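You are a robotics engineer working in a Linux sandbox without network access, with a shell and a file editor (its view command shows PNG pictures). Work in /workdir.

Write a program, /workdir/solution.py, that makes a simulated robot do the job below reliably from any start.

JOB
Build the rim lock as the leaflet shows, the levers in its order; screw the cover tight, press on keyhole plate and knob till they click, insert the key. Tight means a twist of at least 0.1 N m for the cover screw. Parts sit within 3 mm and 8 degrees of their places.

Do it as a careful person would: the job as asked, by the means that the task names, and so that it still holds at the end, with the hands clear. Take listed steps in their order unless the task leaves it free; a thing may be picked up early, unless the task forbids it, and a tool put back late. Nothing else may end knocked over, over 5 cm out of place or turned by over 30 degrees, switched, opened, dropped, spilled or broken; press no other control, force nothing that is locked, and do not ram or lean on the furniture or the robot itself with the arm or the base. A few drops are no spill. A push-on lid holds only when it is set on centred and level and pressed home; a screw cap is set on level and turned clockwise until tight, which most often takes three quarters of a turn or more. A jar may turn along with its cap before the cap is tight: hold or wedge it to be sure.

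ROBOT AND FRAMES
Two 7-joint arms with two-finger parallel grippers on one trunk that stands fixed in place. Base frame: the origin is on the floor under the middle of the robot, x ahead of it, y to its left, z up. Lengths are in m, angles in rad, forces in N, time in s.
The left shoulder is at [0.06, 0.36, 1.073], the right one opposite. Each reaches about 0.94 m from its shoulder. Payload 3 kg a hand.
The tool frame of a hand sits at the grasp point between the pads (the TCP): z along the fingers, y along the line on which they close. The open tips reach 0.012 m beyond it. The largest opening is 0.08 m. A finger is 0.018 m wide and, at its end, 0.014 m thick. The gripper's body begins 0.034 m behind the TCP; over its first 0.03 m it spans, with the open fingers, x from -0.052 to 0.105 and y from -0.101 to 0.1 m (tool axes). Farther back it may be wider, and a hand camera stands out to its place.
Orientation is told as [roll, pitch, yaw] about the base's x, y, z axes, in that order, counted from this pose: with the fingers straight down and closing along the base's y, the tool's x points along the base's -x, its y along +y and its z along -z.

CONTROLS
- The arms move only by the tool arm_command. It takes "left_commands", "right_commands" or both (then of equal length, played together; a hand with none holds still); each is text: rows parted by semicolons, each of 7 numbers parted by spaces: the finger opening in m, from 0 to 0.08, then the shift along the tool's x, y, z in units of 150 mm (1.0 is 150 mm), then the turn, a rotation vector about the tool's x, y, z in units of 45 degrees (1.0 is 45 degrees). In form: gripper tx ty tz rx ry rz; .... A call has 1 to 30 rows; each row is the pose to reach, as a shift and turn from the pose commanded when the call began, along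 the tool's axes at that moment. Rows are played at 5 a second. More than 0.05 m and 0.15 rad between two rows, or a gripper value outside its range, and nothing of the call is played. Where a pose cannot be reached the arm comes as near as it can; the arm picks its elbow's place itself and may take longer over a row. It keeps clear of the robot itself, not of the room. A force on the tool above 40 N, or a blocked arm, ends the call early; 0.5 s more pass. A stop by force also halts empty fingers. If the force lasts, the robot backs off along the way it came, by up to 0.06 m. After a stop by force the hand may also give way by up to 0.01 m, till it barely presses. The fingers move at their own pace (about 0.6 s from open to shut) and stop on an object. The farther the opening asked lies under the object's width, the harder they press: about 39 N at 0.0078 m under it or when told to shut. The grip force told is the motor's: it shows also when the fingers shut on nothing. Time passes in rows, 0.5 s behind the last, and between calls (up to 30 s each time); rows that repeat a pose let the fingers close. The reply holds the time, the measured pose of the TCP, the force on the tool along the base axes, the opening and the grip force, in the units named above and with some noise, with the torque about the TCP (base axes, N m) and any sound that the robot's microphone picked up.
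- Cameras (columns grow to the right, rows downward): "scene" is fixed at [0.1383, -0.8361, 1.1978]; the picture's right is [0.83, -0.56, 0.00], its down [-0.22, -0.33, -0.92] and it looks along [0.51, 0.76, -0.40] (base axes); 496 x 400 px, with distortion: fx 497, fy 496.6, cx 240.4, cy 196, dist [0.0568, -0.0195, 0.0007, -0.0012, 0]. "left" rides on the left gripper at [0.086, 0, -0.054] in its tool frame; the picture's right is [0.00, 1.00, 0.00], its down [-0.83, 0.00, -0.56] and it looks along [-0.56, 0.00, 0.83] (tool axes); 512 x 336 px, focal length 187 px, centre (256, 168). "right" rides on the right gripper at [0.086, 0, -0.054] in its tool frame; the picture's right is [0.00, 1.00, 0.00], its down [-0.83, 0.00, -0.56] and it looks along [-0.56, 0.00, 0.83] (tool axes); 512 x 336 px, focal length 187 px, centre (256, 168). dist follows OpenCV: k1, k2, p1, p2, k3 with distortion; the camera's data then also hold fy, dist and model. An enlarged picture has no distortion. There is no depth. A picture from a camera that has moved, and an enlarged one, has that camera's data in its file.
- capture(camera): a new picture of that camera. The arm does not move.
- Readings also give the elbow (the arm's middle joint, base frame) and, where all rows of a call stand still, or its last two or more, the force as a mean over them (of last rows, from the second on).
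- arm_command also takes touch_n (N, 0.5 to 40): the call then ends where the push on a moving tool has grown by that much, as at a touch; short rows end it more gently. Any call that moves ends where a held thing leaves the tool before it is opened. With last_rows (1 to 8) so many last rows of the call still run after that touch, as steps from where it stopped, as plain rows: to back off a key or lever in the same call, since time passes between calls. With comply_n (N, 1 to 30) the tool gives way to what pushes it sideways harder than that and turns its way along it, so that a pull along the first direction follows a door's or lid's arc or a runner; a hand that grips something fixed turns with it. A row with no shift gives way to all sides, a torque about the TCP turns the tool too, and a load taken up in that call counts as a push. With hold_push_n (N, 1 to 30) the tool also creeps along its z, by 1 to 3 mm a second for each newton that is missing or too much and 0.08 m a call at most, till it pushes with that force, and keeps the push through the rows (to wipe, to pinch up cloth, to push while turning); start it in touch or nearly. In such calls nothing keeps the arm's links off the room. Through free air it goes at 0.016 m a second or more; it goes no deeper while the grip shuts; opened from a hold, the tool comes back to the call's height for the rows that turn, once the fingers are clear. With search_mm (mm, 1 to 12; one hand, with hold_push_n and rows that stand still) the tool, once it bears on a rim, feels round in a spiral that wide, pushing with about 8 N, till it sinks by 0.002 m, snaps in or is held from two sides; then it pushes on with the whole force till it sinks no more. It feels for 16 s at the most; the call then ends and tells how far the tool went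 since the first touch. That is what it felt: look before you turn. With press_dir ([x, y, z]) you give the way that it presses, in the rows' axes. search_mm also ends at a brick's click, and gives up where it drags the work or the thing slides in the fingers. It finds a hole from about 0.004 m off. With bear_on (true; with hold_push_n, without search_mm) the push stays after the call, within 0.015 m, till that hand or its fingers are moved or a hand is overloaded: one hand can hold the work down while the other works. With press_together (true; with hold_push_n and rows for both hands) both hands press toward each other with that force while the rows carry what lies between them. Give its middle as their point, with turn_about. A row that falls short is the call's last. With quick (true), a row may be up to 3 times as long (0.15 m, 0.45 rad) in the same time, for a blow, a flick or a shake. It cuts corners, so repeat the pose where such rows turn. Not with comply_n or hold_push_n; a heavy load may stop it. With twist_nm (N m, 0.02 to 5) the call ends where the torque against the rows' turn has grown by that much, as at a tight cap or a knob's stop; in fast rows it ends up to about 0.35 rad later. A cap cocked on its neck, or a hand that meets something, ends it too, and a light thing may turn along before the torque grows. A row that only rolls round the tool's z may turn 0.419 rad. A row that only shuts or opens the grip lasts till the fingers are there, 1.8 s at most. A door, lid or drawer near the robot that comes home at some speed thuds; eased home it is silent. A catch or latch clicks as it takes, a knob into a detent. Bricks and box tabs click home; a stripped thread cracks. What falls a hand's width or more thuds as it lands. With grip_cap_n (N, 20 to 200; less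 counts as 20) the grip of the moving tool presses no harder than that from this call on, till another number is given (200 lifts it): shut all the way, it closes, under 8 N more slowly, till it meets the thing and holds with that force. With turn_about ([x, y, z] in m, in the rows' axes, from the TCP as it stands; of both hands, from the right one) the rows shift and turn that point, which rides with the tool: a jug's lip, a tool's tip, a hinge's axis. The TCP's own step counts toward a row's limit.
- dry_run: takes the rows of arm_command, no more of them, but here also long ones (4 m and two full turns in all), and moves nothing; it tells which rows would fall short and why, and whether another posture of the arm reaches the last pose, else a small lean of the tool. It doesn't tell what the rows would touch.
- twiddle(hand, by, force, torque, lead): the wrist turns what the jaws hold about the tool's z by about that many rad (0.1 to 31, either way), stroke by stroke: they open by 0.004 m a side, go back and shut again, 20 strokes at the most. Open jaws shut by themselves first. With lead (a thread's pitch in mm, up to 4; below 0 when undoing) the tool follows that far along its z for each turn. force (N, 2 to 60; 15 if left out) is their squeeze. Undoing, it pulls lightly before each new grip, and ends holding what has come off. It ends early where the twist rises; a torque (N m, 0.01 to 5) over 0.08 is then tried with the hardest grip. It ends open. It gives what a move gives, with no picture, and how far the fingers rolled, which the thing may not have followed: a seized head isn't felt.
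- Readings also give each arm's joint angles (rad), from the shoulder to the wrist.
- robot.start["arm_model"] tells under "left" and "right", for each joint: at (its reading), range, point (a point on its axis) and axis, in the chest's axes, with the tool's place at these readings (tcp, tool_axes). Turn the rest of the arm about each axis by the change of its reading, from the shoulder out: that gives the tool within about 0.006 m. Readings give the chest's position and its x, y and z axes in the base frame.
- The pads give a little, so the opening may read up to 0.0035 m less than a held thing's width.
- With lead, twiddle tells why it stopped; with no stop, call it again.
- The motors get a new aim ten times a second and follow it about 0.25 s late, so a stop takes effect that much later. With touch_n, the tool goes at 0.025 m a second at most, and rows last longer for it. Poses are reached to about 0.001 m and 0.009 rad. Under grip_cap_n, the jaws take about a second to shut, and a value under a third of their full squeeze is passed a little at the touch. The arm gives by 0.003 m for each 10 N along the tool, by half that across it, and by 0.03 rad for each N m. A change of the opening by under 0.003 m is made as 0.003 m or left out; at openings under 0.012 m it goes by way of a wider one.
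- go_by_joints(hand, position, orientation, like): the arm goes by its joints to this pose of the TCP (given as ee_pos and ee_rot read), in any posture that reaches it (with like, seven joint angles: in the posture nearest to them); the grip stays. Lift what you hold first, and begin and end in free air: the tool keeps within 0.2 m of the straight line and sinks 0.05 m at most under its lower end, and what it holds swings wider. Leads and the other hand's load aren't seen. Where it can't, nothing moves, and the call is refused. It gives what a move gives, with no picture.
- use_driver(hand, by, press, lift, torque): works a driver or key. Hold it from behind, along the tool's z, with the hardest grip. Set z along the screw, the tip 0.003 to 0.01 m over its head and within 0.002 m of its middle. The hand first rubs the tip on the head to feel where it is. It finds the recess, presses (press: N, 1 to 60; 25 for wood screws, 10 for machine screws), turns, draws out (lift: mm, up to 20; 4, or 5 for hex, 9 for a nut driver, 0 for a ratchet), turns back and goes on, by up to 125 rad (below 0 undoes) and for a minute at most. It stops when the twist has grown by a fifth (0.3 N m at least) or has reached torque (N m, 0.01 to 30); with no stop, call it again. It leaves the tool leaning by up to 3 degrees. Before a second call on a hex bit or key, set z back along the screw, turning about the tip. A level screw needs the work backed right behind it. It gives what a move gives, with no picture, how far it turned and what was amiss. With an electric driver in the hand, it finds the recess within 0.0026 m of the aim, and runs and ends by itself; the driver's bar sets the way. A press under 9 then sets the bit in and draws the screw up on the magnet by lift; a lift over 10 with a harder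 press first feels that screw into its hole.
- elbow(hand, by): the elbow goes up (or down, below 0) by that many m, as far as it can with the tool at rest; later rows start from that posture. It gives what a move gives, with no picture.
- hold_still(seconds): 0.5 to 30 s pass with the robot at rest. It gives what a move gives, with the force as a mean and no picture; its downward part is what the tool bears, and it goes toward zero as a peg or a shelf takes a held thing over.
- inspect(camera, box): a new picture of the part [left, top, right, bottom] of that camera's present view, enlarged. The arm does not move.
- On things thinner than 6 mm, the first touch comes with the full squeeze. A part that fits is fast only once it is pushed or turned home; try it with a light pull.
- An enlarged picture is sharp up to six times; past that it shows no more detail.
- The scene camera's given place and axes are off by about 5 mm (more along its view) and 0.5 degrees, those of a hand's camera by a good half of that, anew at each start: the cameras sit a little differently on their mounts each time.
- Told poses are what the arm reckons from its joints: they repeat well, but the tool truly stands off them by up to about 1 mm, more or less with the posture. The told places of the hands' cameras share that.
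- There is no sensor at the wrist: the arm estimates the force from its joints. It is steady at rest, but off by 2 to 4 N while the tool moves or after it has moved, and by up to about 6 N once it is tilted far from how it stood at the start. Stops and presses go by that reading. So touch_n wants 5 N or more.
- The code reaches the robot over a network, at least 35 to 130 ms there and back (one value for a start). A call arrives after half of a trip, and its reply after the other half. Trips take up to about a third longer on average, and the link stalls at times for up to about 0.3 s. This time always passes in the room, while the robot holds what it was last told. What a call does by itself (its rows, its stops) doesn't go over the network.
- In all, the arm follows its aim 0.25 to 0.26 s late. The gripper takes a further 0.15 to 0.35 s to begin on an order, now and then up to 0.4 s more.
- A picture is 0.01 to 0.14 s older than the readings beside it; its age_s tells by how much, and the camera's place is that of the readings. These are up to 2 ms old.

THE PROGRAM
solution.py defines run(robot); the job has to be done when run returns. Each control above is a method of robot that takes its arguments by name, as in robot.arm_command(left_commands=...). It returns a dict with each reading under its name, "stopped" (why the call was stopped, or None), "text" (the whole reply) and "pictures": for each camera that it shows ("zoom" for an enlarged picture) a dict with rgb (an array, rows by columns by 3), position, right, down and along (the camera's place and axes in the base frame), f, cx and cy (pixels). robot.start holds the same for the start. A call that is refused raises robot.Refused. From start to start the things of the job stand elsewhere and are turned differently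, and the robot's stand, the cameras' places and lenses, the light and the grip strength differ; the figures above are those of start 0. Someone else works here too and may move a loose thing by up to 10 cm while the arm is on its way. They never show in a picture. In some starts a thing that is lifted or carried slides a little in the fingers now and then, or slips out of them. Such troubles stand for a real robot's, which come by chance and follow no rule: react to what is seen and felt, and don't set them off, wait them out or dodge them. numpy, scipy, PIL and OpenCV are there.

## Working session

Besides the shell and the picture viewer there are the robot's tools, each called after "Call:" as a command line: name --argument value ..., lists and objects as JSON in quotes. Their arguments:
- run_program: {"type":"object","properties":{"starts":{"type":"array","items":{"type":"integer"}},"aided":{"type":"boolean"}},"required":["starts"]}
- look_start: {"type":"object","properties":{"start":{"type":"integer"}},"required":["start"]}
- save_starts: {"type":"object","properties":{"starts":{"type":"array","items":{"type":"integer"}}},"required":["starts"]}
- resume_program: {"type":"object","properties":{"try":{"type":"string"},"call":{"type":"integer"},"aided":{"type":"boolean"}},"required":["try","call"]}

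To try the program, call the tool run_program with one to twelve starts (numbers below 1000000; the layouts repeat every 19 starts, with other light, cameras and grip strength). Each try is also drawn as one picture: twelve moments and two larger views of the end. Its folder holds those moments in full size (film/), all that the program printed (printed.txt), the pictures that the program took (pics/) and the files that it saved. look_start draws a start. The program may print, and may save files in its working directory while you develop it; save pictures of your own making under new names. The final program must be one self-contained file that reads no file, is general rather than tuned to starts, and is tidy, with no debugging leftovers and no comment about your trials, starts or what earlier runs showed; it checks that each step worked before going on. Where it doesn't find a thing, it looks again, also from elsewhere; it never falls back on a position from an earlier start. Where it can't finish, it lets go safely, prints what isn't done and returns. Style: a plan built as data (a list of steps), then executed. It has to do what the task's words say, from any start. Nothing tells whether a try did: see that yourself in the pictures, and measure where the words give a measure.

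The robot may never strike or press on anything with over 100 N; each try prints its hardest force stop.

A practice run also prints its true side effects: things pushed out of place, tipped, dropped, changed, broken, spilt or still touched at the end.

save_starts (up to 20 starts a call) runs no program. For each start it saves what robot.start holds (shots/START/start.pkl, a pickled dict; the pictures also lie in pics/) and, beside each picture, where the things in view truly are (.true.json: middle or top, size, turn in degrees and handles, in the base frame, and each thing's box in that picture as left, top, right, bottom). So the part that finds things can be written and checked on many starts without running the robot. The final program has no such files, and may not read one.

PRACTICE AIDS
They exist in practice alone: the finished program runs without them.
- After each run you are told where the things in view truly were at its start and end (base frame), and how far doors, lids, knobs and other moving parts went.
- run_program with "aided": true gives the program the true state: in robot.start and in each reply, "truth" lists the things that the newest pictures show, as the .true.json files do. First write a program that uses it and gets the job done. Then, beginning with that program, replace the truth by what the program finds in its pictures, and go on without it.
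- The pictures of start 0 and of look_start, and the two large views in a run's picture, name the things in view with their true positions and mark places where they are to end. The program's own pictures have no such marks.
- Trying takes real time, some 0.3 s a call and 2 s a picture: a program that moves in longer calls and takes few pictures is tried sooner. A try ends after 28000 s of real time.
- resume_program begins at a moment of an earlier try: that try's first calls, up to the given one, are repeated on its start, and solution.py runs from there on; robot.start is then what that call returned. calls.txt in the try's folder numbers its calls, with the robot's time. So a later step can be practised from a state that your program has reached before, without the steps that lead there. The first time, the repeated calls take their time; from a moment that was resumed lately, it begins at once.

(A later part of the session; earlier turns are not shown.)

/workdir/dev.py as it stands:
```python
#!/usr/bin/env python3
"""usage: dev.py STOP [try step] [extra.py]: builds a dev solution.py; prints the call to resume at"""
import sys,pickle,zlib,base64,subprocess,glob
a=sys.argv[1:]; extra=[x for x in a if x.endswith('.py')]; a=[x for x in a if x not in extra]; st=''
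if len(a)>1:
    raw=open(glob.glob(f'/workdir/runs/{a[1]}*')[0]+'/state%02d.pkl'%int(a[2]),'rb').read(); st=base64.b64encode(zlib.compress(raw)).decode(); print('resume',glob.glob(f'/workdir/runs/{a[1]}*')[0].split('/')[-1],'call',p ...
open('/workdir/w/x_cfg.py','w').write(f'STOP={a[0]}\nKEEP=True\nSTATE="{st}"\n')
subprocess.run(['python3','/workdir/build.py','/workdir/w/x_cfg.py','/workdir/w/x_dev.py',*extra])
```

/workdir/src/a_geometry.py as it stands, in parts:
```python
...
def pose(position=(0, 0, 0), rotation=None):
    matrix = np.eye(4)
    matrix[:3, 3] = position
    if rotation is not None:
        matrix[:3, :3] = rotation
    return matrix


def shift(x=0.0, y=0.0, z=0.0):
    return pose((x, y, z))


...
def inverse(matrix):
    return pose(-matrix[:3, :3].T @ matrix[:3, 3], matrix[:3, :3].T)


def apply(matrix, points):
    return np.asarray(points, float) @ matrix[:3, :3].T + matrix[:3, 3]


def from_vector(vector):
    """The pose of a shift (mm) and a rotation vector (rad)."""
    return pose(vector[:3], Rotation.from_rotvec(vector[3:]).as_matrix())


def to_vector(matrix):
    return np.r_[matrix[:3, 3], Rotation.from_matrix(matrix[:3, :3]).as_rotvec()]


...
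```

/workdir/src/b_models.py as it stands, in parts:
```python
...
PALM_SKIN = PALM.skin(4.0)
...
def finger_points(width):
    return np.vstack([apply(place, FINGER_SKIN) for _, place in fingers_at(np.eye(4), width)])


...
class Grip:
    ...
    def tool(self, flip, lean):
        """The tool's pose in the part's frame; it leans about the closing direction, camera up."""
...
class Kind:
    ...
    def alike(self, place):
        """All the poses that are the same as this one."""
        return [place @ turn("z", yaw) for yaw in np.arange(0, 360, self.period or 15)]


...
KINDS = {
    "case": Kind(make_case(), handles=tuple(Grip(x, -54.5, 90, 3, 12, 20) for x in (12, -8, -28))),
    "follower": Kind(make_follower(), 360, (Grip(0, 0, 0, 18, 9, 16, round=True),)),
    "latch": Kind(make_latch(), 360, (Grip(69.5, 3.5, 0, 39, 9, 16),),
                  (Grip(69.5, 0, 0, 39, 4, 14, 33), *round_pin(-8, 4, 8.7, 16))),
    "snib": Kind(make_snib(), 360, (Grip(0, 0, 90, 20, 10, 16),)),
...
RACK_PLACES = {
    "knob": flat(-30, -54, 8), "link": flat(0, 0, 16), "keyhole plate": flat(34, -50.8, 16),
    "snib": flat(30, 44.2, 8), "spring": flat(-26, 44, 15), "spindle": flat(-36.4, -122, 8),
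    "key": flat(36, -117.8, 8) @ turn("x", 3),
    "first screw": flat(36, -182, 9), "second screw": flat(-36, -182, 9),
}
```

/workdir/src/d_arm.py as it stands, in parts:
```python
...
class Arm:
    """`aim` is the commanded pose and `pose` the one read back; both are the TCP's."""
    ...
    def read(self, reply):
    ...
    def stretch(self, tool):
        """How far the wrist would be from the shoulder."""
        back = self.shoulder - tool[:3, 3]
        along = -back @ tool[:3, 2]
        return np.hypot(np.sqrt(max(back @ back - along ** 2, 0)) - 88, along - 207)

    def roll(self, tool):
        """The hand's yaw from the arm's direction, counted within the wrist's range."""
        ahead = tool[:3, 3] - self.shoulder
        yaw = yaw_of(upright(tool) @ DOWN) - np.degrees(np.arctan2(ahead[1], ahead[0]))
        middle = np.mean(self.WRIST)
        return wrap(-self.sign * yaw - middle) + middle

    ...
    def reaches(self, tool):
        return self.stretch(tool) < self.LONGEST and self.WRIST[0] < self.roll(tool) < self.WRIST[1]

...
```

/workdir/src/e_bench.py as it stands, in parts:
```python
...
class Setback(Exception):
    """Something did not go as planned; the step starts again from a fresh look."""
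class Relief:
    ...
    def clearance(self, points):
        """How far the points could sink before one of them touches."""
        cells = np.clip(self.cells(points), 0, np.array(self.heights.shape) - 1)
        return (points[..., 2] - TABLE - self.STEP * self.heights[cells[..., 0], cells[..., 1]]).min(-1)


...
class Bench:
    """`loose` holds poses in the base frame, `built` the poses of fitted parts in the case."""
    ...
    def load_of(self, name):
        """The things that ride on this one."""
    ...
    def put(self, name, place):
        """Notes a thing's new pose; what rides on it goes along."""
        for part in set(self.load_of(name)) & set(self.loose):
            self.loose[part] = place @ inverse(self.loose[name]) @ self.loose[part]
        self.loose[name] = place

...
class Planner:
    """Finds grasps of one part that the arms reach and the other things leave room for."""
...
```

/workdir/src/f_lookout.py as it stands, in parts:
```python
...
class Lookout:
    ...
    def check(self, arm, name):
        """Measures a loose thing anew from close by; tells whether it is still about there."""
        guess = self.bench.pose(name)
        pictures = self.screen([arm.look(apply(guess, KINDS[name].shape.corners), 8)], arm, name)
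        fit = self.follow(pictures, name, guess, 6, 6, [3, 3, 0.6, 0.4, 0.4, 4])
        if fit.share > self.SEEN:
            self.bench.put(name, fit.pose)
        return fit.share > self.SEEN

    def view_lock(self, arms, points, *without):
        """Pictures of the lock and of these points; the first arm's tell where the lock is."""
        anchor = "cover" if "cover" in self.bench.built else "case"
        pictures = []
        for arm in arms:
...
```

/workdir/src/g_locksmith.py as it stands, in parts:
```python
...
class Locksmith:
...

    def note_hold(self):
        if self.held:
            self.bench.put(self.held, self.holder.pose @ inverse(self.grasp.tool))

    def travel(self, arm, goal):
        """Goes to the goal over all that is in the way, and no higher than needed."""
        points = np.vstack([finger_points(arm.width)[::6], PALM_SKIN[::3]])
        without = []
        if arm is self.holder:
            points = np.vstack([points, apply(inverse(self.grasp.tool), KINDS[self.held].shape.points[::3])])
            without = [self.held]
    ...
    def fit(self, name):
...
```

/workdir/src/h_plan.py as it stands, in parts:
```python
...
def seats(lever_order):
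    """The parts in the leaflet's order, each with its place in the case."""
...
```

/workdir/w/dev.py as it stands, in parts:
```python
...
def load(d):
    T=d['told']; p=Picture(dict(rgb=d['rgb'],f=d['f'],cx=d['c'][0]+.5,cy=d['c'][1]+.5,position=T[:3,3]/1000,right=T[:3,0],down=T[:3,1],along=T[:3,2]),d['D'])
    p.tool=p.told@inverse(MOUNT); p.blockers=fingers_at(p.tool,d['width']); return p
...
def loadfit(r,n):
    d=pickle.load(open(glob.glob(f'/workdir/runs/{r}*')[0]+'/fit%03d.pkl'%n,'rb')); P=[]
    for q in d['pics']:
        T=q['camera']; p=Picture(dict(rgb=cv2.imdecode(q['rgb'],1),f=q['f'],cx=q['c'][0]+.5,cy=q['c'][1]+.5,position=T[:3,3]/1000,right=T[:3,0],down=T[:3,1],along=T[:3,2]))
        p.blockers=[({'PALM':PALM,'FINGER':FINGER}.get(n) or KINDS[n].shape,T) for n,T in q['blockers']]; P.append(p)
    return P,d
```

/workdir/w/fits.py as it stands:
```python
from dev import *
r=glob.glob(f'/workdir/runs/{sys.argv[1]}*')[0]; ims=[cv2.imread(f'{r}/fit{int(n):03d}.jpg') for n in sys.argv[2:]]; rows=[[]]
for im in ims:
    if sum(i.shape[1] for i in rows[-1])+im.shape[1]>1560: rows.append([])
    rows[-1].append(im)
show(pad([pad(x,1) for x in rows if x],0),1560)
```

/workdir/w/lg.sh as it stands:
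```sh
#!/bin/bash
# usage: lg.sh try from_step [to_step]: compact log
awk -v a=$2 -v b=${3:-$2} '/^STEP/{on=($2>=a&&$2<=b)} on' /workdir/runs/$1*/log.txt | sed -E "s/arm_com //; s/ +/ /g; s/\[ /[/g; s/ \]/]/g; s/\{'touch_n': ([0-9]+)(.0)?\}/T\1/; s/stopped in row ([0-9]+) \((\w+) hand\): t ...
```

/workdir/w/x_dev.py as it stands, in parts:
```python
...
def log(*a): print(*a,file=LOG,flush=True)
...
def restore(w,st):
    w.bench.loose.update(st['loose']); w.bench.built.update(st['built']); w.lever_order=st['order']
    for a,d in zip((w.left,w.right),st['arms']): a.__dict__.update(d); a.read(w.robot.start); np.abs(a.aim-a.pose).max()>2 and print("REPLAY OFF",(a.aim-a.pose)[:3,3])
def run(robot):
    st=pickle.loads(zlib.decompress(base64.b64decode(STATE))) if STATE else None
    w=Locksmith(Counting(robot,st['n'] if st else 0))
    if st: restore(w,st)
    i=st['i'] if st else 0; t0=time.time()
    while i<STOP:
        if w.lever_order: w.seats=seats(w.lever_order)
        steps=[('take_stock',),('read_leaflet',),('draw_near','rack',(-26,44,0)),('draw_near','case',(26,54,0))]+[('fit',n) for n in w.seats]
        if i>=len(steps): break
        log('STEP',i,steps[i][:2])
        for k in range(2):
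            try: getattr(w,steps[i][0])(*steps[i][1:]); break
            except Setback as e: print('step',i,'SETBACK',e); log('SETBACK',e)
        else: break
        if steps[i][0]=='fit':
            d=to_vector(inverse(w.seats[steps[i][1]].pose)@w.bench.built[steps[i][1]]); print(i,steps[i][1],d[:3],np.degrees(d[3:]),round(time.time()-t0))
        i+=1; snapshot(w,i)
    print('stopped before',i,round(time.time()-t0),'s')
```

```bash
cd /workdir && w/lg.sh 018 6 7; cat w/t_plan.py
```

```text
STEP 6 ('fit', 'snib')
 #155 l r18 p=[620.3 330.4 929.9] w=79.4 F=[-0.1 -0.2 -0.5] 
 #156 r r15 p=[827.6 -314.2 800.4] w=41.6 F=[-1. 0. 0.5] 
 #157 r r1 p=[828. -314.5 800.6] w=31.5 F=[-0.7 -0.9 0.2] 
 fit8 check snib p=[828.88 -312.9 748.28] yaw -91.5 tilt 0.0 share 0.83 n 165 d0=[0.02 0.16 0.12] [-0.03 0.01 0.31]
 #159 r r3 p=[827.2 -313.3 784.1] w=31.5 F=[-1.2 1.2 -0.2] 
 #160 r r9 T7 p=[827.9 -313.3 770.8] w=31.5 F=[0. -0.2 1.3] 
 #161 r r1 p=[827.8 -313.3 770.9] w=19.2 F=[0.1 0.4 1.8] 
 #162 r r11 p=[801.5 -94.4 794.2] w=19.2 F=[0. 0.3 -0.8] 
 #163 l r18 p=[649.2 90.3 850.2] w=79.4 F=[-0.3 -0.9 0.2] 
 fit9 view_lock case p=[743.65 -87.48 743.6] yaw -69.3 tilt 0.1 share 0.84 n 734 d0=[0.18 0.17 0.33] [0.01 0.16 0.01]
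 fit10 view_lock case p=[742.68 -89.18 742.93] yaw -69.4 tilt 0.1 share 0.68 n 750 d0=[1.91 0.24 -0.67] [-0. -0.15 -0.11]
 fit11 line_up snib p=[802.58 -93.36 769.32] yaw -69.3 tilt 0.2 share 0.65 n 220 d0=[-0.3 0.72 -3.12] [0.12 -0.16 0.17]
 #168 r r2 p=[801.1 -94.1 797.7] w=19.2 F=[-0.1 0.8 -0.7] 
 fit12 view_lock case p=[743.98 -87.39 743.32] yaw -69.3 tilt 0.2 share 0.83 n 718 d0=[-0.19 -0.25 -0.28] [0.03 0.04 -0.03]
 fit13 view_lock case p=[742.83 -89.49 742.82] yaw -69.4 tilt 0.1 share 0.68 n 778 d0=[1.64 0.17 -0.5] [-0.03 -0.19 -0.09]
 fit14 line_up snib p=[802.35 -93.03 772.46] yaw -69.2 tilt 0.1 share 0.71 n 256 d0=[0.18 -0.01 0.14] [-0.13 0.18 0.14]
 #173 r r3 p=[800.9 -93.9 794.7] w=19.2 F=[0.8 0.7 -0.8] 
 #174 r r3 p=[802.2 -93.5 794.8] w=19.2 F=[-0.8 1.1 0.2] 
 #175 r r3 p=[802.5 -93.8 794.8] w=19.2 F=[1.3 0.4 0.7] 
 #176 r r15 T7 p=[802.7 -93.7 771.4] w=19.2 F=[-1.5 -0.3 2.] TOUCH@15
 #177 r r1 p=[802.6 -93.7 771.4] w=22.0 F=[-1.5 -0.2 1.9] 
 #178 r r5 p=[802.5 -93.8 801.4] w=22.0 F=[0.2 -0.2 0.2] 
 fit15 view_lock case p=[743.62 -87.5 743.27] yaw -69.3 tilt 0.2 share 0.86 n 766 d0=[-0.03 -0.37 -0.05] [0.06 0.04 -0.04]
 fit16 in_lock snib p=[804.19 -92.97 746.29] yaw -70.1 tilt 0.1 share 0.78 n 104 d0=[0.14 -0.2 0.07] [-0.13 -0.17 -0.82]
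 #181 hold_st r r1 {'seconds': 0.5} p=[802.6 -93.8 801.4] w=22.0 F=[0.3 -0.2 0.2] 
STEP 7 ('fit', 'spring')
 #182 l r17 p=[619.4 330.5 930.] w=79.4 F=[-0.3 0.1 -0.5] 
 #183 r r11 p=[830.2 -257.6 801.3] w=22.0 F=[-1.3 0.3 0.3] 
 #184 r r1 p=[829.9 -257.7 800.3] w=30.1 F=[-0.8 -0.2 0.1] 
 fit17 check spring p=[830.4 -256.26 755.03] yaw -92.8 tilt 0.1 share 0.70 n 132 d0=[0.11 0.1 -0.12] [0. -0.06 -0.95]
SETBACK no way to take the spring
 #186 r r20 p=[632.4 -326.5 930.2] w=30.1 F=[1.1 0.9 1.] 
 #187 r r4 p=[619.9 -331. 930.2] w=30.1 F=[0.1 0. -0.2] 
SETBACK no way to take the spring
from dev import *
import re
class FR: start={f'{s}_{k}':v for s in('left','right') for k,v in dict(ee_rot=[0,0,0],ee_pos=[.6,0,1],gripper_width=.08,wrist_force=[0,0,0]).items()}
L,R=Arm(FR,'left'),Arm(FR,'right')
N={'case':'rim lock case','bolt':'dead bolt','latch':'bevelled latch','follower':'brass follower','cover':'black lock cover','rose':'brass rose',**{f'{c} lever':f'{c} lever' for c in LEVER_COLOURS}}
SE=[('follower',flat(-50,38,3)),('latch',flat(0,22,3)),('snib',flat(26,54,3)),('spring',flat(-28.3,22,3)),('bolt',flat(0,-14,3)),('link',flat(-29,22,11))]+[(f'{c} lever',flat(-22,-14,6+3*i)) for i,c in enumerate(LEVER_COLOURS)]+[('cover',flat(0,0,24)),('first screw',flat(52,-41,16)),('second screw',flat(-62,-40,16)),('spindle',flat(-50,38,3)),('keyhole plate',flat(10,-38,27)),('rose',flat(-50,38,27)),('key',flat(10,-38,3)),('knob',flat(-50,38,36))]
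def desc(a,g,P):
    t=P@g.tool; return '%+d/%d'%(round(np.degrees(np.arcsin(g.tool[2,0]))),round(yaw_of(upright(t)@DOWN)))
for s in map(int,sys.argv[1:]):
    T=truth(s); b=Bench()
    for n,m in N.items():
        t=T[m]; sh=KINDS[n].shape; b.loose[n]=flat(t['centre'][0]*1e3,t['centre'][1]*1e3,t['foot_top_z'][0]*1e3,t['yaw'])@shift(*-sh.middle[:2])
    t=T['copper link']; rk=b.loose['rack']=flat(t['centre'][0]*1e3,t['centre'][1]*1e3,740,t['yaw'])
    for n,P in RACK_PLACES.items(): b.loose[n]=rk@P
    b.loose['mat']=lifted(b.loose['case'],-3); b.loose['tray']=lifted(b.loose['red lever'],-16)@shift(27-50)
    b.loose.update(pickle.load(open('/workdir/w/leafposes.pkl','rb'))[s])
    if s in(11,13): b.loose['screwdriver']=flat(625,-70,740,90)
    out=[]; t0=time.time()
    for n,pt in (('rack',(-26,44,0)),('case',(26,54,0))):
        d=np.clip(np.hypot(*(apply(b.pose(n),pt)-R.shoulder)[:2])-780,0,44)
        if d>3:
            g=Planner(b,n).slide(R,d); out.append('[%s %d/%d]'%(n,np.linalg.norm((g.target-g.source)[:3,3]) if g else -1,d))
            if g: b.put(n,g.target)
    for n,S in SE:
        tg=b.pose('case')@S; P=Planner(b,n); g=next(P.grasps(R,b.pose(n),tg),None); o=n[:3]+' '
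        if not g:
            h=P.hand_over(L,R,b.pose(n),tg)
            if not h and KINDS[n].handles:
                k=P.slide(L,70); o+='SL'
                if k: o+=desc(L,k,k.source)+'(%d)'%np.linalg.norm((k.target-k.source)[:3,3]); b.put(n,k.target); h=P.hand_over(L,R,b.pose(n),tg)
            if h: o+='L'+desc(L,h,h.source)+'>'; b.loose[n]=h.target; g=next(P.grasps(R,b.pose(n),tg),None)
        out.append(o+(desc(R,g,g.target) if g else 'NONE!!%d'%(next(P.grasps(R,None,tg),None) is not None))); del b.loose[n]; b.built[n]=S
    print(s,' '.join(o for o in out if 'NONE' in o or '[' in o or re.search(r'[+-](1\d|[23]\d)/',o) and o[:3] not in('bol','lat')),round(time.time()-t0))
```

```bash
cd /workdir/w && cat > t_spr.py <<'E'
from dev import *
from h_plan import *
class FR: start={f'{s}_{k}':v for s in('left','right') for k,v in dict(ee_rot=[0,0,0],ee_pos=[.6,0,1],gripper_width=.08,wrist_force=[0,0,0]).items()}
R=Arm(FR,'right')
st=pickle.load(open('/workdir/runs/018_start0/state07.pkl','rb')); b=Bench(); b.loose=st['loose']; b.built=st['built']
P,d=loadfit('018',17); print(to_vector(inverse(b.loose['rack'])@d['pose']))
b.loose['spring']=d['pose']
pl=Planner(b,'spring'); tg=b.pose('case')@seats(st['order'])['spring'].pose
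g=KINDS['spring'].grips[0]
for flip in (0,180):
  for lean in(-18,18):
    t=g.tool(flip,lean)
    for nm,pp in(('src',d['pose']),('tgt',tg)):
      for a in KINDS['spring'].alike(pp):
        T=a@t
        print(flip,lean,nm,R.reaches(T),round(R.stretch(T)),round(R.roll(T)),[round(float(pl.reliefs[m].clearance(apply(T,finger_points(o)))),1) for m in(1.5,0) for o in(8,10.4,12,15)],round(float(pl.reliefs[3.0].clearance(apply(T,PALM_SKIN))),1))
E
python3 t_spr.py; python3 fits.py 018 17 16 14
```

```text
[-27.39  44.05  14.88   0.    -0.    -0.02]
0 -18 src True 711 -100 [-3.6, -3.6, -3.6, -3.6, 1.4, 0.1, 0.1, 0.1] 4.4
0 -18 src True 689 80 [-0.4, -0.4, -0.4, -0.4, 0.5, 0.3, 0.3, 0.3] 5.1
0 -18 tgt True 686 -93 [-1.6, -1.6, -1.6, -1.6, 1.3, 1.1, 1.3, 1.3] 21.5
0 -18 tgt True 679 87 [-13.6, -13.6, -13.6, -13.6, 1.0, 1.0, 1.0, 1.0] 9.2
0 18 src True 689 -100 [-0.4, -0.4, -0.4, -0.4, 0.5, 0.3, 0.3, 0.3] 5.1
0 18 src True 711 80 [-3.6, -3.6, -3.6, -3.6, 1.4, 0.1, 0.1, 0.1] 4.4
0 18 tgt True 679 -93 [-13.6, -13.6, -13.6, -13.6, 1.0, 1.0, 1.0, 1.0] 21.1
0 18 tgt True 686 87 [-1.6, -1.6, -1.6, -1.6, 1.3, 1.1, 1.3, 1.3] 21.5
180 -18 src True 689 80 [-0.4, -0.4, -0.4, -0.4, 0.5, 0.3, 0.3, 0.3] 5.1
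180 -18 src True 711 -100 [-3.6, -3.6, -3.6, -3.6, 1.4, 0.1, 0.1, 0.1] 4.4
180 -18 tgt True 679 87 [-13.6, -13.6, -13.6, -13.6, 1.0, 1.0, 1.0, 1.0] 9.2
180 -18 tgt True 686 -93 [-1.6, -1.6, -1.6, -1.6, 1.3, 1.1, 1.3, 1.3] 21.5
180 18 src True 711 80 [-3.6, -3.6, -3.6, -3.6, 1.4, 0.1, 0.1, 0.1] 4.4
180 18 src True 689 -100 [-0.4, -0.4, -0.4, -0.4, 0.5, 0.3, 0.3, 0.3] 5.1
180 18 tgt True 686 87 [-1.6, -1.6, -1.6, -1.6, 1.3, 1.1, 1.3, 1.3] 21.5
180 18 tgt True 679 -93 [-13.6, -13.6, -13.6, -13.6, 1.0, 1.0, 1.0, 1.0] 21.1
```

View /workdir/w/v.png

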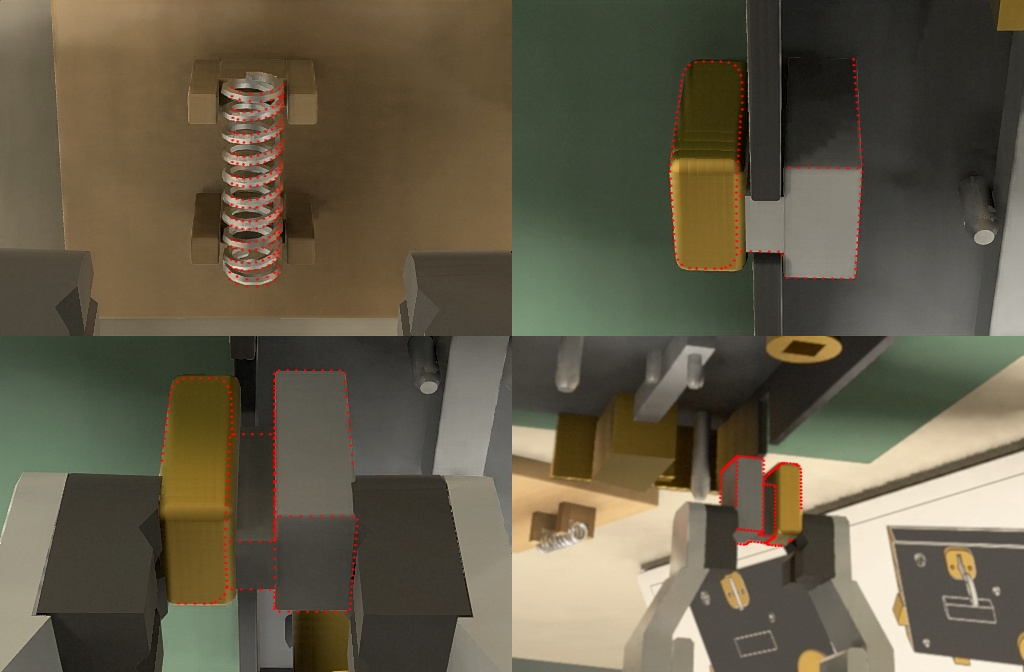

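```bash
cd /workdir && python3 - <<'E'
import re
p='src/f_lookout.py'; s=open(p).read()
s=s.replace("""        if fit.share > self.SEEN:
            self.bench.put(name, fit.pose)
        return fit.share > self.SEEN

    def view_lock""","""        if fit.share > self.SEEN:
            if name in self.bench.load_of("rack"):
                rack = self.bench.pose("rack")
                self.bench.put("rack", shift(*(fit.pose - rack @ RACK_PLACES[name])[:2, 3]) @ rack)
            self.bench.put(name, fit.pose)
        return fit.share > self.SEEN

    def view_lock""")
open(p,'w').write(s)
E
python3 dev.py 15 018 7
```

```text
1606 lines
resume 018_start0 call 181
```

Call:
resume_program --try "018_start0" --call 181

```text
start 0: the program ran to its end; ended at 478 s after 136 calls; force stops 0; side effects: none; picture: runs/019_start0/film.png
truly, at the start (base frame, m): rim lock case middle [0.783, -0.074, 0.758], turned -69.0 degrees; dead bolt middle [0.858, 0.135, 0.75], turned -96.0 degrees; red lever middle [0.678, 0.149, 0.757], turned -101.0 degrees; yellow lever middle [0.755, 0.239, 0.757], turned -101.0 degrees; green lever middle [0.621, 0.16, 0.757], turned -101.0 degrees; blue lever middle [0.698, 0.251, 0.757], turned -101.0 degrees; white lever middle [0.735, 0.137, 0.757], turned -101.0 degrees; bevelled latch middle [0.845, 0.304, 0.749], turned -95.0 degrees; brass follower middle [0.657, 0.389, 0.75], turned -71.0 degrees; latch spring middle [0.83, -0.258, 0.759], turned -92.0 degrees; copper link middle [0.785, -0.282, 0.758], turned -92.0 degrees; snib slide middle [0.828, -0.314, 0.758], turned -92.0 degrees; black lock cover middle [0.698, -0.454, 0.746], turned -82.0 degrees; square spindle middle [0.664, -0.242, 0.773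], turned -92.0 degrees; brass rose middle [0.646, 0.261, 0.752], turned -101.0 degrees; long door key middle [0.664, -0.315, 0.786], turned -92.0 degrees
truly, at the end (base frame, m): rim lock case middle [0.743, -0.089, 0.758], turned -69.0 degrees; dead bolt middle [0.737, -0.111, 0.756], turned -69.0 degrees; red lever middle [0.733, -0.098, 0.75], turned -68.0 degrees; yellow lever middle [0.757, 0.239, 0.757], turned -102.0 degrees; green lever middle [0.621, 0.16, 0.757], turned -101.0 degrees; blue lever middle [0.699, 0.251, 0.757], turned -101.0 degrees; white lever middle [0.735, 0.137, 0.757], turned -101.0 degrees; bevelled latch middle [0.78, -0.115, 0.755], turned -70.0 degrees; brass follower middle [0.756, -0.031, 0.756], turned -70.0 degrees; latch spring middle [0.754, -0.054, 0.75], turned -69.0 degrees; copper link middle [0.754, -0.053, 0.756], turned -68.0 degrees; snib slide middle [0.804, -0.094, 0.756], turned -69.0 degrees; black lock cover middle [0.698, -0.454, 0.746], turned -82.0 degrees; square spindle middle [0.664, -0.242, 0.773], turned -92.0 degrees; brass rose middle [0.646, 0.261, 0.752], turned -101.0 degrees; long door key middle [0.664, -0.315, 0.786], turned -92.0 degrees
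7 spring [ 2.17  0.4  -0.01] [-0.   -0.08  0.47] 65
8 bolt [ 0.86  0.4  -0.06] [ 0.16  0.15 -0.05] 205
9 link [-0.01 -0.24  0.14] [0.02 0.29 0.04] 290
10 red lever [0.11 0.57 0.18] [0.07 0.15 1.69] 437
step 11 SETBACK the left arm was stopped on its way
step 11 SETBACK the yellow lever is not in the hand as it was
stopped before 11 495 s
```

```bash
cd /workdir && w/lg.sh 019 7 11
```

```text
STEP 7 ('fit', 'spring')
 #182 l r17 p=[620.3 330.5 929.9] w=79.4 F=[0.7 -1.6 -0.9] 
 #183 r r11 p=[830.5 -257.8 799.9] w=22.0 F=[-1. 0.2 -0.2] 
 #184 r r1 p=[830.5 -257.8 799.9] w=30.1 F=[-1. 0.2 -0.2] 
 fit1 check spring p=[830.63 -256.09 755.03] yaw -92.6 tilt 0.1 share 0.67 n 126 d0=[-0.04 -0.43 -0.13] [0. -0.06 -0.81]
 #186 r r3 p=[830. -256.9 783.6] w=15.0 F=[-0.2 0.8 -0.1] 
 #187 r r9 T7 p=[830.5 -257.1 770.1] w=15.0 F=[-0.4 0.3 2.6] 
 #188 r r1 p=[830.4 -257. 770.2] w=6.6 F=[-0.3 -0.2 0.8] 
 #189 r r11 p=[753.5 -54.5 774.8] w=6.6 F=[0.5 1.1 0.6] 
 #190 l r18 p=[600.8 130.6 850.2] w=79.4 F=[0. -1.6 2.3] 
 fit2 view_lock case p=[743.64 -87.29 743.46] yaw -69.3 tilt 0.2 share 0.90 n 751 d0=[-0.19 0.09 0.19] [0.06 -0.07 0.04]
 fit3 view_lock case p=[742.65 -89.2 742.67] yaw -69.4 tilt 0.0 share 0.71 n 847 d0=[2.91 0.51 -0.79] [-0.1 -0.14 -0.09]
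 fit4 line_up spring p=[753.97 -54.16 760.26] yaw -69.5 tilt 0.6 share 0.57 n 137 d0=[-0.15 0.33 0.67] [0.11 -0.64 -0.05]
 #195 r r3 p=[753.4 -54.9 771.4] w=6.6 F=[0.1 0.5 0.4] 
 #196 r r3 p=[753.8 -53.8 771.8] w=6.6 F=[-0.5 0.4 -0.1] 
 #197 r r8 T7 p=[753.4 -53.4 761.4] w=6.6 F=[-0.2 -1.1 3.7] TOUCH@8
 #198 r r1 p=[753.4 -53.4 761.5] w=8.8 F=[-0.1 -1.1 3.5] 
 #199 r r5 p=[753.4 -53.6 791.4] w=8.8 F=[0.1 1. 0.9] 
 fit5 view_lock case p=[743.64 -87.59 743.52] yaw -69.3 tilt 0.1 share 0.86 n 865 d0=[0.29 -0.11 0.06] [-0.01 -0.04 0.]
 fit6 in_lock spring p=[755.45 -55.52 746.58] yaw -68.8 tilt 0.1 share 0.74 n 125 d0=[2.64 0.22 -0.01] [-0. -0.08 0.47]
 #202 hold_st r r1 {'seconds': 0.5} p=[753.4 -53.5 791.4] w=8.8 F=[0. 0.9 0.9] 
STEP 8 ('fit', 'bolt')
 #203 r r20 p=[648. -272.4 929.4] w=8.8 F=[0.2 0.3 1.] 
 #204 r r7 p=[619.8 -330.4 929.8] w=8.8 F=[-0.7 0.9 1.1] 
 #205 l r20 p=[781. 102.2 850.6] w=79.4 F=[-0.9 -1.2 0.] 
 #206 l r11 p=[850.8 91.2 791.3] w=79.4 F=[0.8 -1.2 0.6] 
 #207 l r1 p=[850.8 91.3 791.4] w=41.6 F=[0.7 -1.2 0.8] 
 fit7 check bolt p=[859.36 150.83 740.13] yaw -96.4 tilt 0.1 share 0.75 n 262 d0=[0.38 0.21 0.17] [-0.02 0.09 0.54]
 #209 l r3 p=[851.9 89.5 775.] w=41.6 F=[-0.7 -0.8 0.5] 
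 #210 l r9 T7 p=[851.7 89.6 761.2] w=41.6 F=[0.4 -0.7 0.9] 
 #211 l r1 p=[851.3 88.9 761.1] w=29.7 F=[-0.6 -0.4 0.3] 
 #212 l r17 p=[703.4 48.5 768.6] w=29.7 F=[0.5 0.4 -1.5] 
 #213 l r6 T7 p=[703.6 48.3 761.3] w=29.7 F=[0.3 -1. 3.4] 
 #214 l r1 p=[703.6 48.2 760.3] w=37.8 F=[-0.4 -0.5 -0.6] 
 #215 l r5 p=[703.1 48.5 789.9] w=37.8 F=[-0.4 0.9 -0.5] 
 #216 l r20 p=[633.8 283.9 930.2] w=37.8 F=[-1. -0.5 -1.4] 
 #217 l r6 p=[619.8 331. 930.] w=37.8 F=[-0.2 -1.9 0.7] 
 #218 r r19 p=[704.1 48.1 789.3] w=8.8 F=[-0.6 -0.5 1.6] 
 #219 r r1 p=[704.1 48. 789.3] w=42.0 F=[-0.7 -0.4 1.7] 
 fit8 check bolt p=[644.32 65.94 741.03] yaw -15.0 tilt 0.1 share 0.73 n 256 d0=[-0.15 0.05 -0.27] [0.02 -0.13 0.05]
 #221 r r3 p=[705.5 49.3 772.7] w=42.0 F=[-0.3 1.2 1.8] 
 #222 r r9 T7 p=[705.6 48.9 758.3] w=42.0 F=[0.8 1.4 1.9] 
 #223 r r1 p=[705.6 48.9 758.4] w=29.7 F=[0.4 0.9 2.2] 
 #224 r r14 p=[753.2 -152.3 796.1] w=29.7 F=[-0.9 0.7 -0.9] 
 #225 l r18 p=[576.3 92.7 850.] w=37.8 F=[-0.6 -0.8 -0.9] 
 #226 l r1 p=[576.1 92.3 849.9] w=79.8 F=[-0.3 -1.1 -0.2] 
 fit9 view_lock case p=[743.17 -88.48 743.54] yaw -69.3 tilt 0.1 share 0.91 n 778 d0=[0.3 0.05 0.02] [-0.1 -0.16 -0.02]
 fit10 view_lock case p=[742.09 -88.07 742.87] yaw -69.4 tilt 0.2 share 0.62 n 774 d0=[1.07 0.44 -0.67] [-0.14 0.06 -0.05]
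 fit11 line_up bolt p=[731.15 -93.1 778.04] yaw -69.1 tilt 0.7 share 0.67 n 392 d0=[0.39 0.43 -0.33] [0.7 -0.14 0.09]
 #231 r r3 p=[752.6 -152.9 793.7] w=29.7 F=[0.9 2. -0.3] 
 #232 r r3 p=[751.9 -152.9 793.1] w=29.7 F=[0. 1.3 -0.7] 
 #233 r r3 p=[752. -152.5 794.4] w=29.7 F=[0.6 -0.4 -1.6] 
 #234 r r3 p=[752.3 -152.7 793.5] w=29.7 F=[0.4 0.4 -1.6] 
 #235 r r18 T7 p=[752.8 -153.3 764.8] w=29.7 F=[-0.6 0.5 0.7] 
 #236 r r1 p=[752.7 -153.4 764.6] w=31.8 F=[-0.3 0. 0.6] 
 #237 r r5 p=[752.1 -153. 794.4] w=31.8 F=[-1.5 -0.1 -1.9] 
 fit12 view_lock case p=[743.36 -88.43 743.55] yaw -69.3 tilt 0.0 share 0.86 n 1094 d0=[0.02 0.19 0.01] [0.05 0.08 0.04]
 fit13 in_lock bolt p=[731.01 -94.23 746.48] yaw -69.3 tilt 0.3 share 0.84 n 207 d0=[-0.26 0.29 -0.06] [0.16 0.15 -0.05]
 #240 hold_st r r1 {'seconds': 0.5} p=[752.1 -153. 794.3] w=31.8 F=[-1.5 -0.1 -1.9] 
STEP 9 ('fit', 'link')
 #241 l r18 p=[619.7 330.7 930.5] w=79.8 F=[0.2 -1.7 0.6] 
 #242 r r15 p=[786. -281.7 796.7] w=31.8 F=[-0.2 0.9 0.3] 
 #243 r r1 p=[786.1 -281.6 796.6] w=31.8 F=[-0.1 0.9 0.2] 
 fit14 check link p=[785.85 -281.5 756.68] yaw -91.8 tilt 0.2 share 0.98 n 129 d0=[0.07 0.03 0.53] [-0.01 0.17 -0.01]
 #245 r r3 p=[786.4 -282.6 780.8] w=18.5 F=[-0.5 0.2 -0.8] 
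 #246 r r9 T7 p=[786.1 -282.9 766.8] w=18.5 F=[-1.1 -1.5 -0.8] 
 #247 r r1 p=[786.7 -281.9 767.] w=10.5 F=[-1.3 -0.6 0.1] 
 #248 r r12 p=[754.3 -54.6 779.] w=10.5 F=[-0.8 0.3 0.1] 
 #249 l r18 p=[599.6 130.5 850.1] w=79.8 F=[-0.9 -1.5 0.2] 
 fit15 view_lock case p=[743.7 -87.63 743.54] yaw -69.3 tilt 0.1 share 0.87 n 345 d0=[-0.27 -0.2 -0.01] [0.02 0.03 -0.08]
 fit16 view_lock case p=[742.74 -89.02 742.78] yaw -69.3 tilt 0.1 share 0.72 n 750 d0=[1.63 0.37 -0.76] [-0.12 -0.07 0.02]
 fit17 line_up link p=[755.33 -55.4 767.7] yaw -68.8 tilt 0.1 share 0.88 n 152 d0=[1.13 0.57 -0.81] [0.11 0. 0.15]
 fit18 in_lock follower p=[761.16 -26.95 746.77] yaw -69.9 tilt 0.3 share 0.56 n 68 d0=[-1.3 -0.27 0.07] [0.01 -0.04 -0.42]
 fit19 in_lock latch p=[764.59 -80.39 746.69] yaw -69.0 tilt 0.4 share 0.71 n 77 d0=[0.59 0.16 -0.] [0.03 0.12 0.1]
 #254 r r2 p=[752.9 -51.7 780.1] w=10.5 F=[-0.1 0.3 0.3] 
 fit20 view_lock case p=[743.75 -87.59 743.59] yaw -69.3 tilt 0.2 share 0.86 n 396 d0=[-0.01 0.07 0.05] [0.06 0.09 0.03]
 fit21 view_lock case p=[742.55 -88.72 742.85] yaw -69.3 tilt 0.2 share 0.72 n 722 d0=[2.68 0.37 -0.74] [-0.2 -0.13 -0.04]
 fit22 line_up link p=[754.14 -52.13 768.87] yaw -68.7 tilt 0.3 share 0.91 n 154 d0=[0.15 0.05 0.08] [0.02 -0.26 0.07]
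 fit23 in_lock follower p=[761.63 -27.27 746.94] yaw -70.1 tilt 0.5 share 0.58 n 66 d0=[-0.14 0. -0.] [0.12 -0.26 -0.2]
 fit24 in_lock latch p=[764.57 -80.3 746.74] yaw -69.0 tilt 0.6 share 0.66 n 79 d0=[-0.07 -0.05 -0.02] [-0. 0.14 0.03]
 #259 r r3 p=[753.2 -52.7 777.] w=10.5 F=[0.8 -0.4 -0.3] 
 #260 r r3 p=[752.9 -52.7 776.9] w=10.5 F=[0.3 0.3 0.5] 
 #261 r r8 T7 p=[752.7 -52.6 766.2] w=10.5 F=[-0.4 0.7 1.2] 
 #262 r r1 p=[753.2 -52.5 765.7] w=12.6 F=[-0.7 0.5 0.5] 
 #263 r r5 p=[753. -52. 795.9] w=12.6 F=[-1.1 0.4 0.8] 
 fit25 view_lock case p=[743.79 -87.59 743.39] yaw -69.3 tilt 0.2 share 0.88 n 445 d0=[0.01 0.03 -0.2] [-0.03 -0.02 0.]
 fit26 in_lock link p=[753.91 -52.89 754.62] yaw -69.3 tilt 0.6 share 0.94 n 91 d0=[0.01 -0.17 0.14] [0.02 0.29 0.09]
 #266 hold_st r r1 {'seconds': 0.5} p=[753. -51.9 795.8] w=12.6 F=[-1.1 0.4 0.8] 
STEP 10 ('fit', 'red lever')
 #267 r r20 p=[628.1 -313.5 930.7] w=12.6 F=[-1. 0.9 0.4] 
 #268 r r4 p=[620.1 -330.4 930.4] w=12.6 F=[-2.2 1.4 1.] 
 #269 l r17 p=[679.7 156.3 799.1] w=79.8 F=[-0.3 0.5 0.8] 
 #270 l r1 p=[679.7 156.3 799.2] w=38.5 F=[-0.3 0.5 0.8] 
 fit27 check lever p=[684.28 174.16 756.18] yaw -101.5 tilt 0.1 share 0.77 n 283 d0=[-0.21 -0.27 0.16] [-0.03 0.06 0.24]
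 #272 l r3 p=[680.7 155.4 783.8] w=38.5 F=[-1.9 -0.5 -1.5] 
 #273 l r9 T7 p=[680.6 155.5 769.8] w=38.5 F=[-0.5 -1.6 -0.1] 
 #274 l r1 p=[680.6 155.5 769.8] w=24.8 F=[-0.6 -1.5 -0.1] 
 #275 l r17 p=[697.3 50.7 761.5] w=24.8 F=[-0.4 0.6 0.4] 
 #276 l r6 T7 p=[697.3 50.6 753.9] w=24.8 F=[-0.7 -1.8 4.5] 
 #277 l r1 p=[697.2 50.6 753.] w=32.9 F=[0. -0.6 -0.5] 
 #278 l r5 p=[696.9 50.5 783.3] w=32.9 F=[-0.9 -0.7 -0.7] 
 #279 l r20 p=[651.2 212.5 930.8] w=32.9 F=[-0.5 -1.8 -0.6] 
 #280 l r14 p=[619.8 330.8 930.1] w=32.9 F=[0.4 -0.6 -1.1] 
 #281 r r18 p=[697.7 49.6 783.4] w=12.6 F=[0.2 -0.2 1.3] 
 #282 r r1 p=[697.7 49.6 783.6] w=32.5 F=[-0.7 0.4 0.3] 
 fit28 check lever p=[716.52 51.02 740.75] yaw 179.5 tilt 0.3 share 0.84 n 295 d0=[-0.4 0.38 -0.23] [-0.02 -0.19 -0.71]
 #284 r r3 p=[696.7 50.5 767.7] w=32.5 F=[-2.2 1.6 1.] 
 #285 r r9 T7 p=[696.7 50.5 753.4] w=32.5 F=[-1. 0.3 0.9] 
 #286 r r1 p=[696.7 50.5 753.5] w=24.8 F=[-0.9 0.3 1.2] 
 #287 r r20 p=[730.2 -91.5 795.] w=24.8 F=[-1.7 0.8 1.4] 
 #288 r r2 p=[730.5 -91.6 791.2] w=24.8 F=[-0.8 0.9 1.3] 
 #289 l r18 p=[568.8 112.5 850.1] w=32.9 F=[-0.3 -1.4 -0.7] 
 #290 l r1 p=[568.8 112.6 850.] w=80.1 F=[-0.3 -1.5 -0.6] 
 fit29 view_lock case p=[743.77 -87.79 743.43] yaw -69.3 tilt 0.3 share 0.83 n 607 d0=[0.18 -0.09 0.04] [-0.01 0. -0.02]
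 fit30 view_lock case p=[742.68 -88.98 742.77] yaw -69.4 tilt 0.7 share 0.68 n 800 d0=[1.38 0.31 -0.66] [-0.17 -0.13 -0.09]
 fit31 line_up lever p=[723.98 -72.74 778.25] yaw -69.4 tilt 0.3 share 0.71 n 381 d0=[0.25 0.29 -0.32] [0.09 0.03 0.1]
 #295 r r3 p=[729.3 -90.9 788.5] w=24.8 F=[-0.5 -0.4 0.1] 
 #296 r r16 T7 p=[729.5 -91.1 762.3] w=24.8 F=[-0.2 1.4 2.7] 
 #297 r r1 p=[730.3 -91. 762.1] w=26.6 F=[-1.1 0.6 0.8] 
 #298 r r5 p=[730. -91. 792.3] w=26.6 F=[-0.7 -0.4 0.9] 
 fit32 view_lock case p=[743.94 -87.44 743.51] yaw -69.3 tilt 0.7 share 0.83 n 620 d0=[0.32 0.07 0.08] [-0.07 0.01 -0.02]
 fit33 in_lock lever p=[723.67 -71.69 749.74] yaw -67.6 tilt 1.9 share 0.77 n 224 d0=[0.21 0.21 0.19] [0.07 0.15 0.11]
 #301 hold_st r r1 {'seconds': 0.5} p=[730.1 -91. 792.2] w=26.6 F=[-0.7 -0.5 0.8] 
STEP 11 ('fit', 'yellow lever')
 #302 r r20 p=[627.3 -316.1 930.1] w=26.6 F=[0.8 1.1 0.2] 
 #303 r r4 p=[620.5 -330.5 929.9] w=26.6 F=[-0.1 0.4 0.1] 
 #304 l r17 p=[757.2 247. 799.3] w=80.1 F=[-1.2 -1.9 -0.5] 
 #305 l r1 p=[757.2 246.9 799.3] w=37.4 F=[-1.7 -0.4 -0.5] 
 fit34 check lever p=[761.43 264.49 756.23] yaw -101.5 tilt 0.0 share 0.72 n 267 d0=[-0.07 -0.29 0.21] [0. -0.04 0.11]
 #307 l r3 p=[758.3 245.6 784.1] w=37.4 F=[-0.2 -0.4 -0.7] 
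 #308 l r9 T7 p=[758.1 245.7 769.8] w=37.4 F=[-0.5 -1.7 0.2] 
 #309 l r1 p=[758.1 245.7 769.9] w=24.8 F=[-0.3 -2. 0.3] 
 #310 l r17 p=[758. 245.5 780.9] w=0.0 F=[-1. -1.3 -1.5] stopped in row 2 (left hand): the held thing left the tool; the commanded pose is now the measured one
SETBACK the left arm was stopped on its way
 #311 r r18 p=[730. -90.6 791.6] w=26.6 F=[-0.1 0.2 0.] 
 #312 l r17 p=[569.3 112.9 850.5] w=0.0 F=[-0.8 -1.7 -0.3] 
 #313 l r1 p=[569.4 113. 850.5] w=79.8 F=[-0.8 -1.7 -0.2] 
 fit35 view_lock case p=[742.52 -88.2 743.43] yaw -69.2 tilt 1.6 share 0.88 n 513 d0=[0.07 -0.22 -0.08] [-0.03 -0.1 0.07]
 fit36 view_lock case p=[741.91 -87.94 742.89] yaw -69.1 tilt 3.6 share 0.73 n 215 d0=[0.78 1.07 -0.54] [-0.07 0.2 -0.07]
 fit37 line_up lever p=[721.65 -67.75 771.02] yaw -69.4 tilt 5.3 share 0.19 n 60 d0=[-3.88 0.02 -7.93] [-0. -5.38 -0.13]
SETBACK the yellow lever is not in the hand as it was
```

```bash
cd /workdir
python3 - <<'E'
p='src/a_geometry.py'; s=open(p).read()
s=s.replace("""    return pose(-matrix[:3, :3].T @ matrix[:3, 3], matrix[:3, :3].T)""","""    return np.linalg.inv(matrix)""")
open(p,'w').write(s)
p='src/g_locksmith.py'; s=open(p).read()
s=s.replace("""    def note_hold(self):
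        if self.held:
            self.bench.put(self.held, self.holder.pose @ inverse(self.grasp.tool))
""","""    def note_hold(self):
        if not self.held:
            return
        name, arm, grasp = self.held, self.holder, self.grasp
        if arm.width < max(grasp.grip.width - 5, 1):
            self.holder = self.held = None
            self.bench.put(name, grasp.source)
            raise Setback(f"the {name} slipped out of the {arm.side} hand")
        self.bench.put(name, arm.pose @ inverse(grasp.tool))
""")
open(p,'w').write(s)
p='w/x_dev.py'; s=open(p).read()
s=s.replace("""    w.bench.loose.update(st['loose']); w.bench.built.update(st['built'])""","""    fix=lambda D:{k:from_vector(to_vector(v)) for k,v in D.items()}
    w.bench.loose.update(fix(st['loose'])); w.bench.built.update(fix(st['built']))""")
s=s.replace("for k in range(2):","for k in range(3):")
open(p,'w').write(s)
E
python3 dev.py 16 019 11
```

```text
1613 lines
resume 019_start0 call 301
```

Call:
resume_program --try "019_start0" --call 301

```text
start 0: the program ran to its end; ended at 506 s after 30 calls; force stops 0; side effects: none; picture: runs/020_start0/film.png
truly, at the start (base frame, m): rim lock case middle [0.783, -0.074, 0.758], turned -69.0 degrees; dead bolt middle [0.858, 0.135, 0.75], turned -96.0 degrees; red lever middle [0.678, 0.149, 0.757], turned -101.0 degrees; yellow lever middle [0.755, 0.239, 0.757], turned -101.0 degrees; green lever middle [0.621, 0.16, 0.757], turned -101.0 degrees; blue lever middle [0.698, 0.251, 0.757], turned -101.0 degrees; white lever middle [0.735, 0.137, 0.757], turned -101.0 degrees; bevelled latch middle [0.845, 0.304, 0.749], turned -95.0 degrees; brass follower middle [0.657, 0.389, 0.75], turned -71.0 degrees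; latch spring middle [0.83, -0.258, 0.759], turned -92.0 degrees; copper link middle [0.785, -0.282, 0.758], turned -92.0 degrees; snib slide middle [0.828, -0.314, 0.758], turned -92.0 degrees; black lock cover middle [0.698, -0.454, 0.746], turned -82.0 degrees; square spindle middle [0.664, -0.242, 0.773], turned -92.0 degrees; brass rose middle [0.646, 0.261, 0.752], turned -101.0 degrees; long door key middle [0.664, -0.315, 0.786], turned -92.0 degrees
truly, at the end (base frame, m): rim lock case middle [0.743, -0.089, 0.758], turned -69.0 degrees; dead bolt middle [0.737, -0.111, 0.756], turned -69.0 degrees; red lever middle [0.69, 0.051, 0.741], turned 179.0 degrees; yellow lever middle [0.691, 0.051, 0.744], turned 179.0 degrees; green lever middle [0.621, 0.16, 0.757], turned -101.0 degrees; blue lever middle [0.698, 0.251, 0.757], turned -101.0 degrees; white lever middle [0.735, 0.137, 0.757], turned -101.0 degrees; bevelled latch middle [0.78, -0.116, 0.755], turned -69.0 degrees; brass follower middle [0.756, -0.031, 0.756], turned -69.0 degrees; latch spring middle [0.754, -0.054, 0.75], turned -69.0 degrees; copper link middle [0.753, -0.053, 0.765], turned -69.0 degrees; snib slide middle [0.803, -0.094, 0.756], turned -69.0 degrees; black lock cover middle [0.698, -0.454, 0.746], turned -82.0 degrees; square spindle middle [0.664, -0.242, 0.773], turned -92.0 degrees; brass rose middle [0.646, 0.261, 0.752], turned -101.0 degrees; long door key middle [0.664, -0.315, 0.786], turned -92.0 degrees
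REPLAY OFF [-0.62  0.19 -7.91]
step 11 SETBACK the fingers met something on their way to the yellow lever
step 11 SETBACK the fingers met something on their way to the yellow lever
step 11 SETBACK the fingers met something on their way to the yellow lever
stopped before 11 69 s
```

```bash
cd /workdir
python3 - <<'E'
p='dev.py'; s=open(p).read()
s=s.replace("a=sys.argv[1:];","a=sys.argv[1:]; sk=[x[5:] for x in a if x.startswith('skip=')]; a=[x for x in a if not x.startswith('skip=')]; SK=[i for r in (sk[0].split(',') if sk else []) for i in range(int(r.split('-')[0]),int(r.split('-')[-1])+1)];")
s=s.replace("KEEP=True","SKIP={SK}\\nKEEP=True")
open(p,'w').write(s)
p='w/x_dev.py'; s=open(p).read()
s=s.replace("        log('STEP',i,","        if i in SKIP: i+=1; continue\n        log('STEP',i,")
s=s.replace("    print('stopped before'","    if 'after' in globals(): after(w)\n    print('stopped before'")
open(p,'w').write(s)
E
python3 dev.py 16 013 5 skip=5-14
```

```text
1616 lines
resume 013_start0 call 117
```

Call:
resume_program --try "013_start0" --call 117

```text
start 0: the program ran to its end; ended at 177 s after 21 calls; force stops 0; side effects: none; picture: runs/021_start0/film.png
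truly, at the start (base frame, m): rim lock case middle [0.783, -0.074, 0.758], turned -69.0 degrees; dead bolt middle [0.858, 0.135, 0.75], turned -96.0 degrees; red lever middle [0.678, 0.149, 0.757], turned -101.0 degrees; yellow lever middle [0.755, 0.239, 0.757], turned -101.0 degrees; green lever middle [0.621, 0.16, 0.757], turned -101.0 degrees; blue lever middle [0.698, 0.251, 0.757], turned -101.0 degrees; white lever middle [0.735, 0.137, 0.757], turned -101.0 degrees; bevelled latch middle [0.845, 0.304, 0.749], turned -95.0 degrees; brass follower middle [0.657, 0.389, 0.75], turned -71.0 degrees; latch spring middle [0.83, -0.258, 0.759], turned -92.0 degrees; copper link middle [0.785, -0.282, 0.758], turned -92.0 degrees; snib slide middle [0.828, -0.314, 0.758], turned -92.0 degrees; black lock cover middle [0.698, -0.454, 0.746], turned -82.0 degrees; square spindle middle [0.664, -0.242, 0.773], turned -92.0 degrees; brass rose middle [0.646, 0.261, 0.752], turned -101.0 degrees; long door key middle [0.664, -0.315, 0.786], turned -92.0 degrees
truly, at the end (base frame, m): rim lock case middle [0.743, -0.089, 0.758], turned -69.0 degrees; dead bolt middle [0.858, 0.135, 0.75], turned -96.0 degrees; red lever middle [0.678, 0.149, 0.757], turned -101.0 degrees; yellow lever middle [0.755, 0.239, 0.757], turned -101.0 degrees; green lever middle [0.621, 0.16, 0.757], turned -101.0 degrees; blue lever middle [0.698, 0.251, 0.757], turned -101.0 degrees; white lever middle [0.735, 0.137, 0.757], turned -101.0 degrees; bevelled latch middle [0.845, 0.304, 0.749], turned -95.0 degrees; brass follower middle [0.756, -0.031, 0.756], turned -69.0 degrees; latch spring middle [0.83, -0.258, 0.759], turned -92.0 degrees; copper link middle [0.785, -0.282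, 0.758], turned -92.0 degrees; snib slide middle [0.828, -0.314, 0.758], turned -92.0 degrees; black lock cover middle [0.743, -0.089, 0.773], turned -69.0 degrees; square spindle middle [0.664, -0.242, 0.773], turned -92.0 degrees; brass rose middle [0.646, 0.261, 0.752], turned -101.0 degrees; long door key middle [0.664, -0.315, 0.786], turned -92.0 degrees
15 cover [ 0.01 -0.06  0.02] [ 0.12  0.01 -0.  ] 57
stopped before 16 59 s
```

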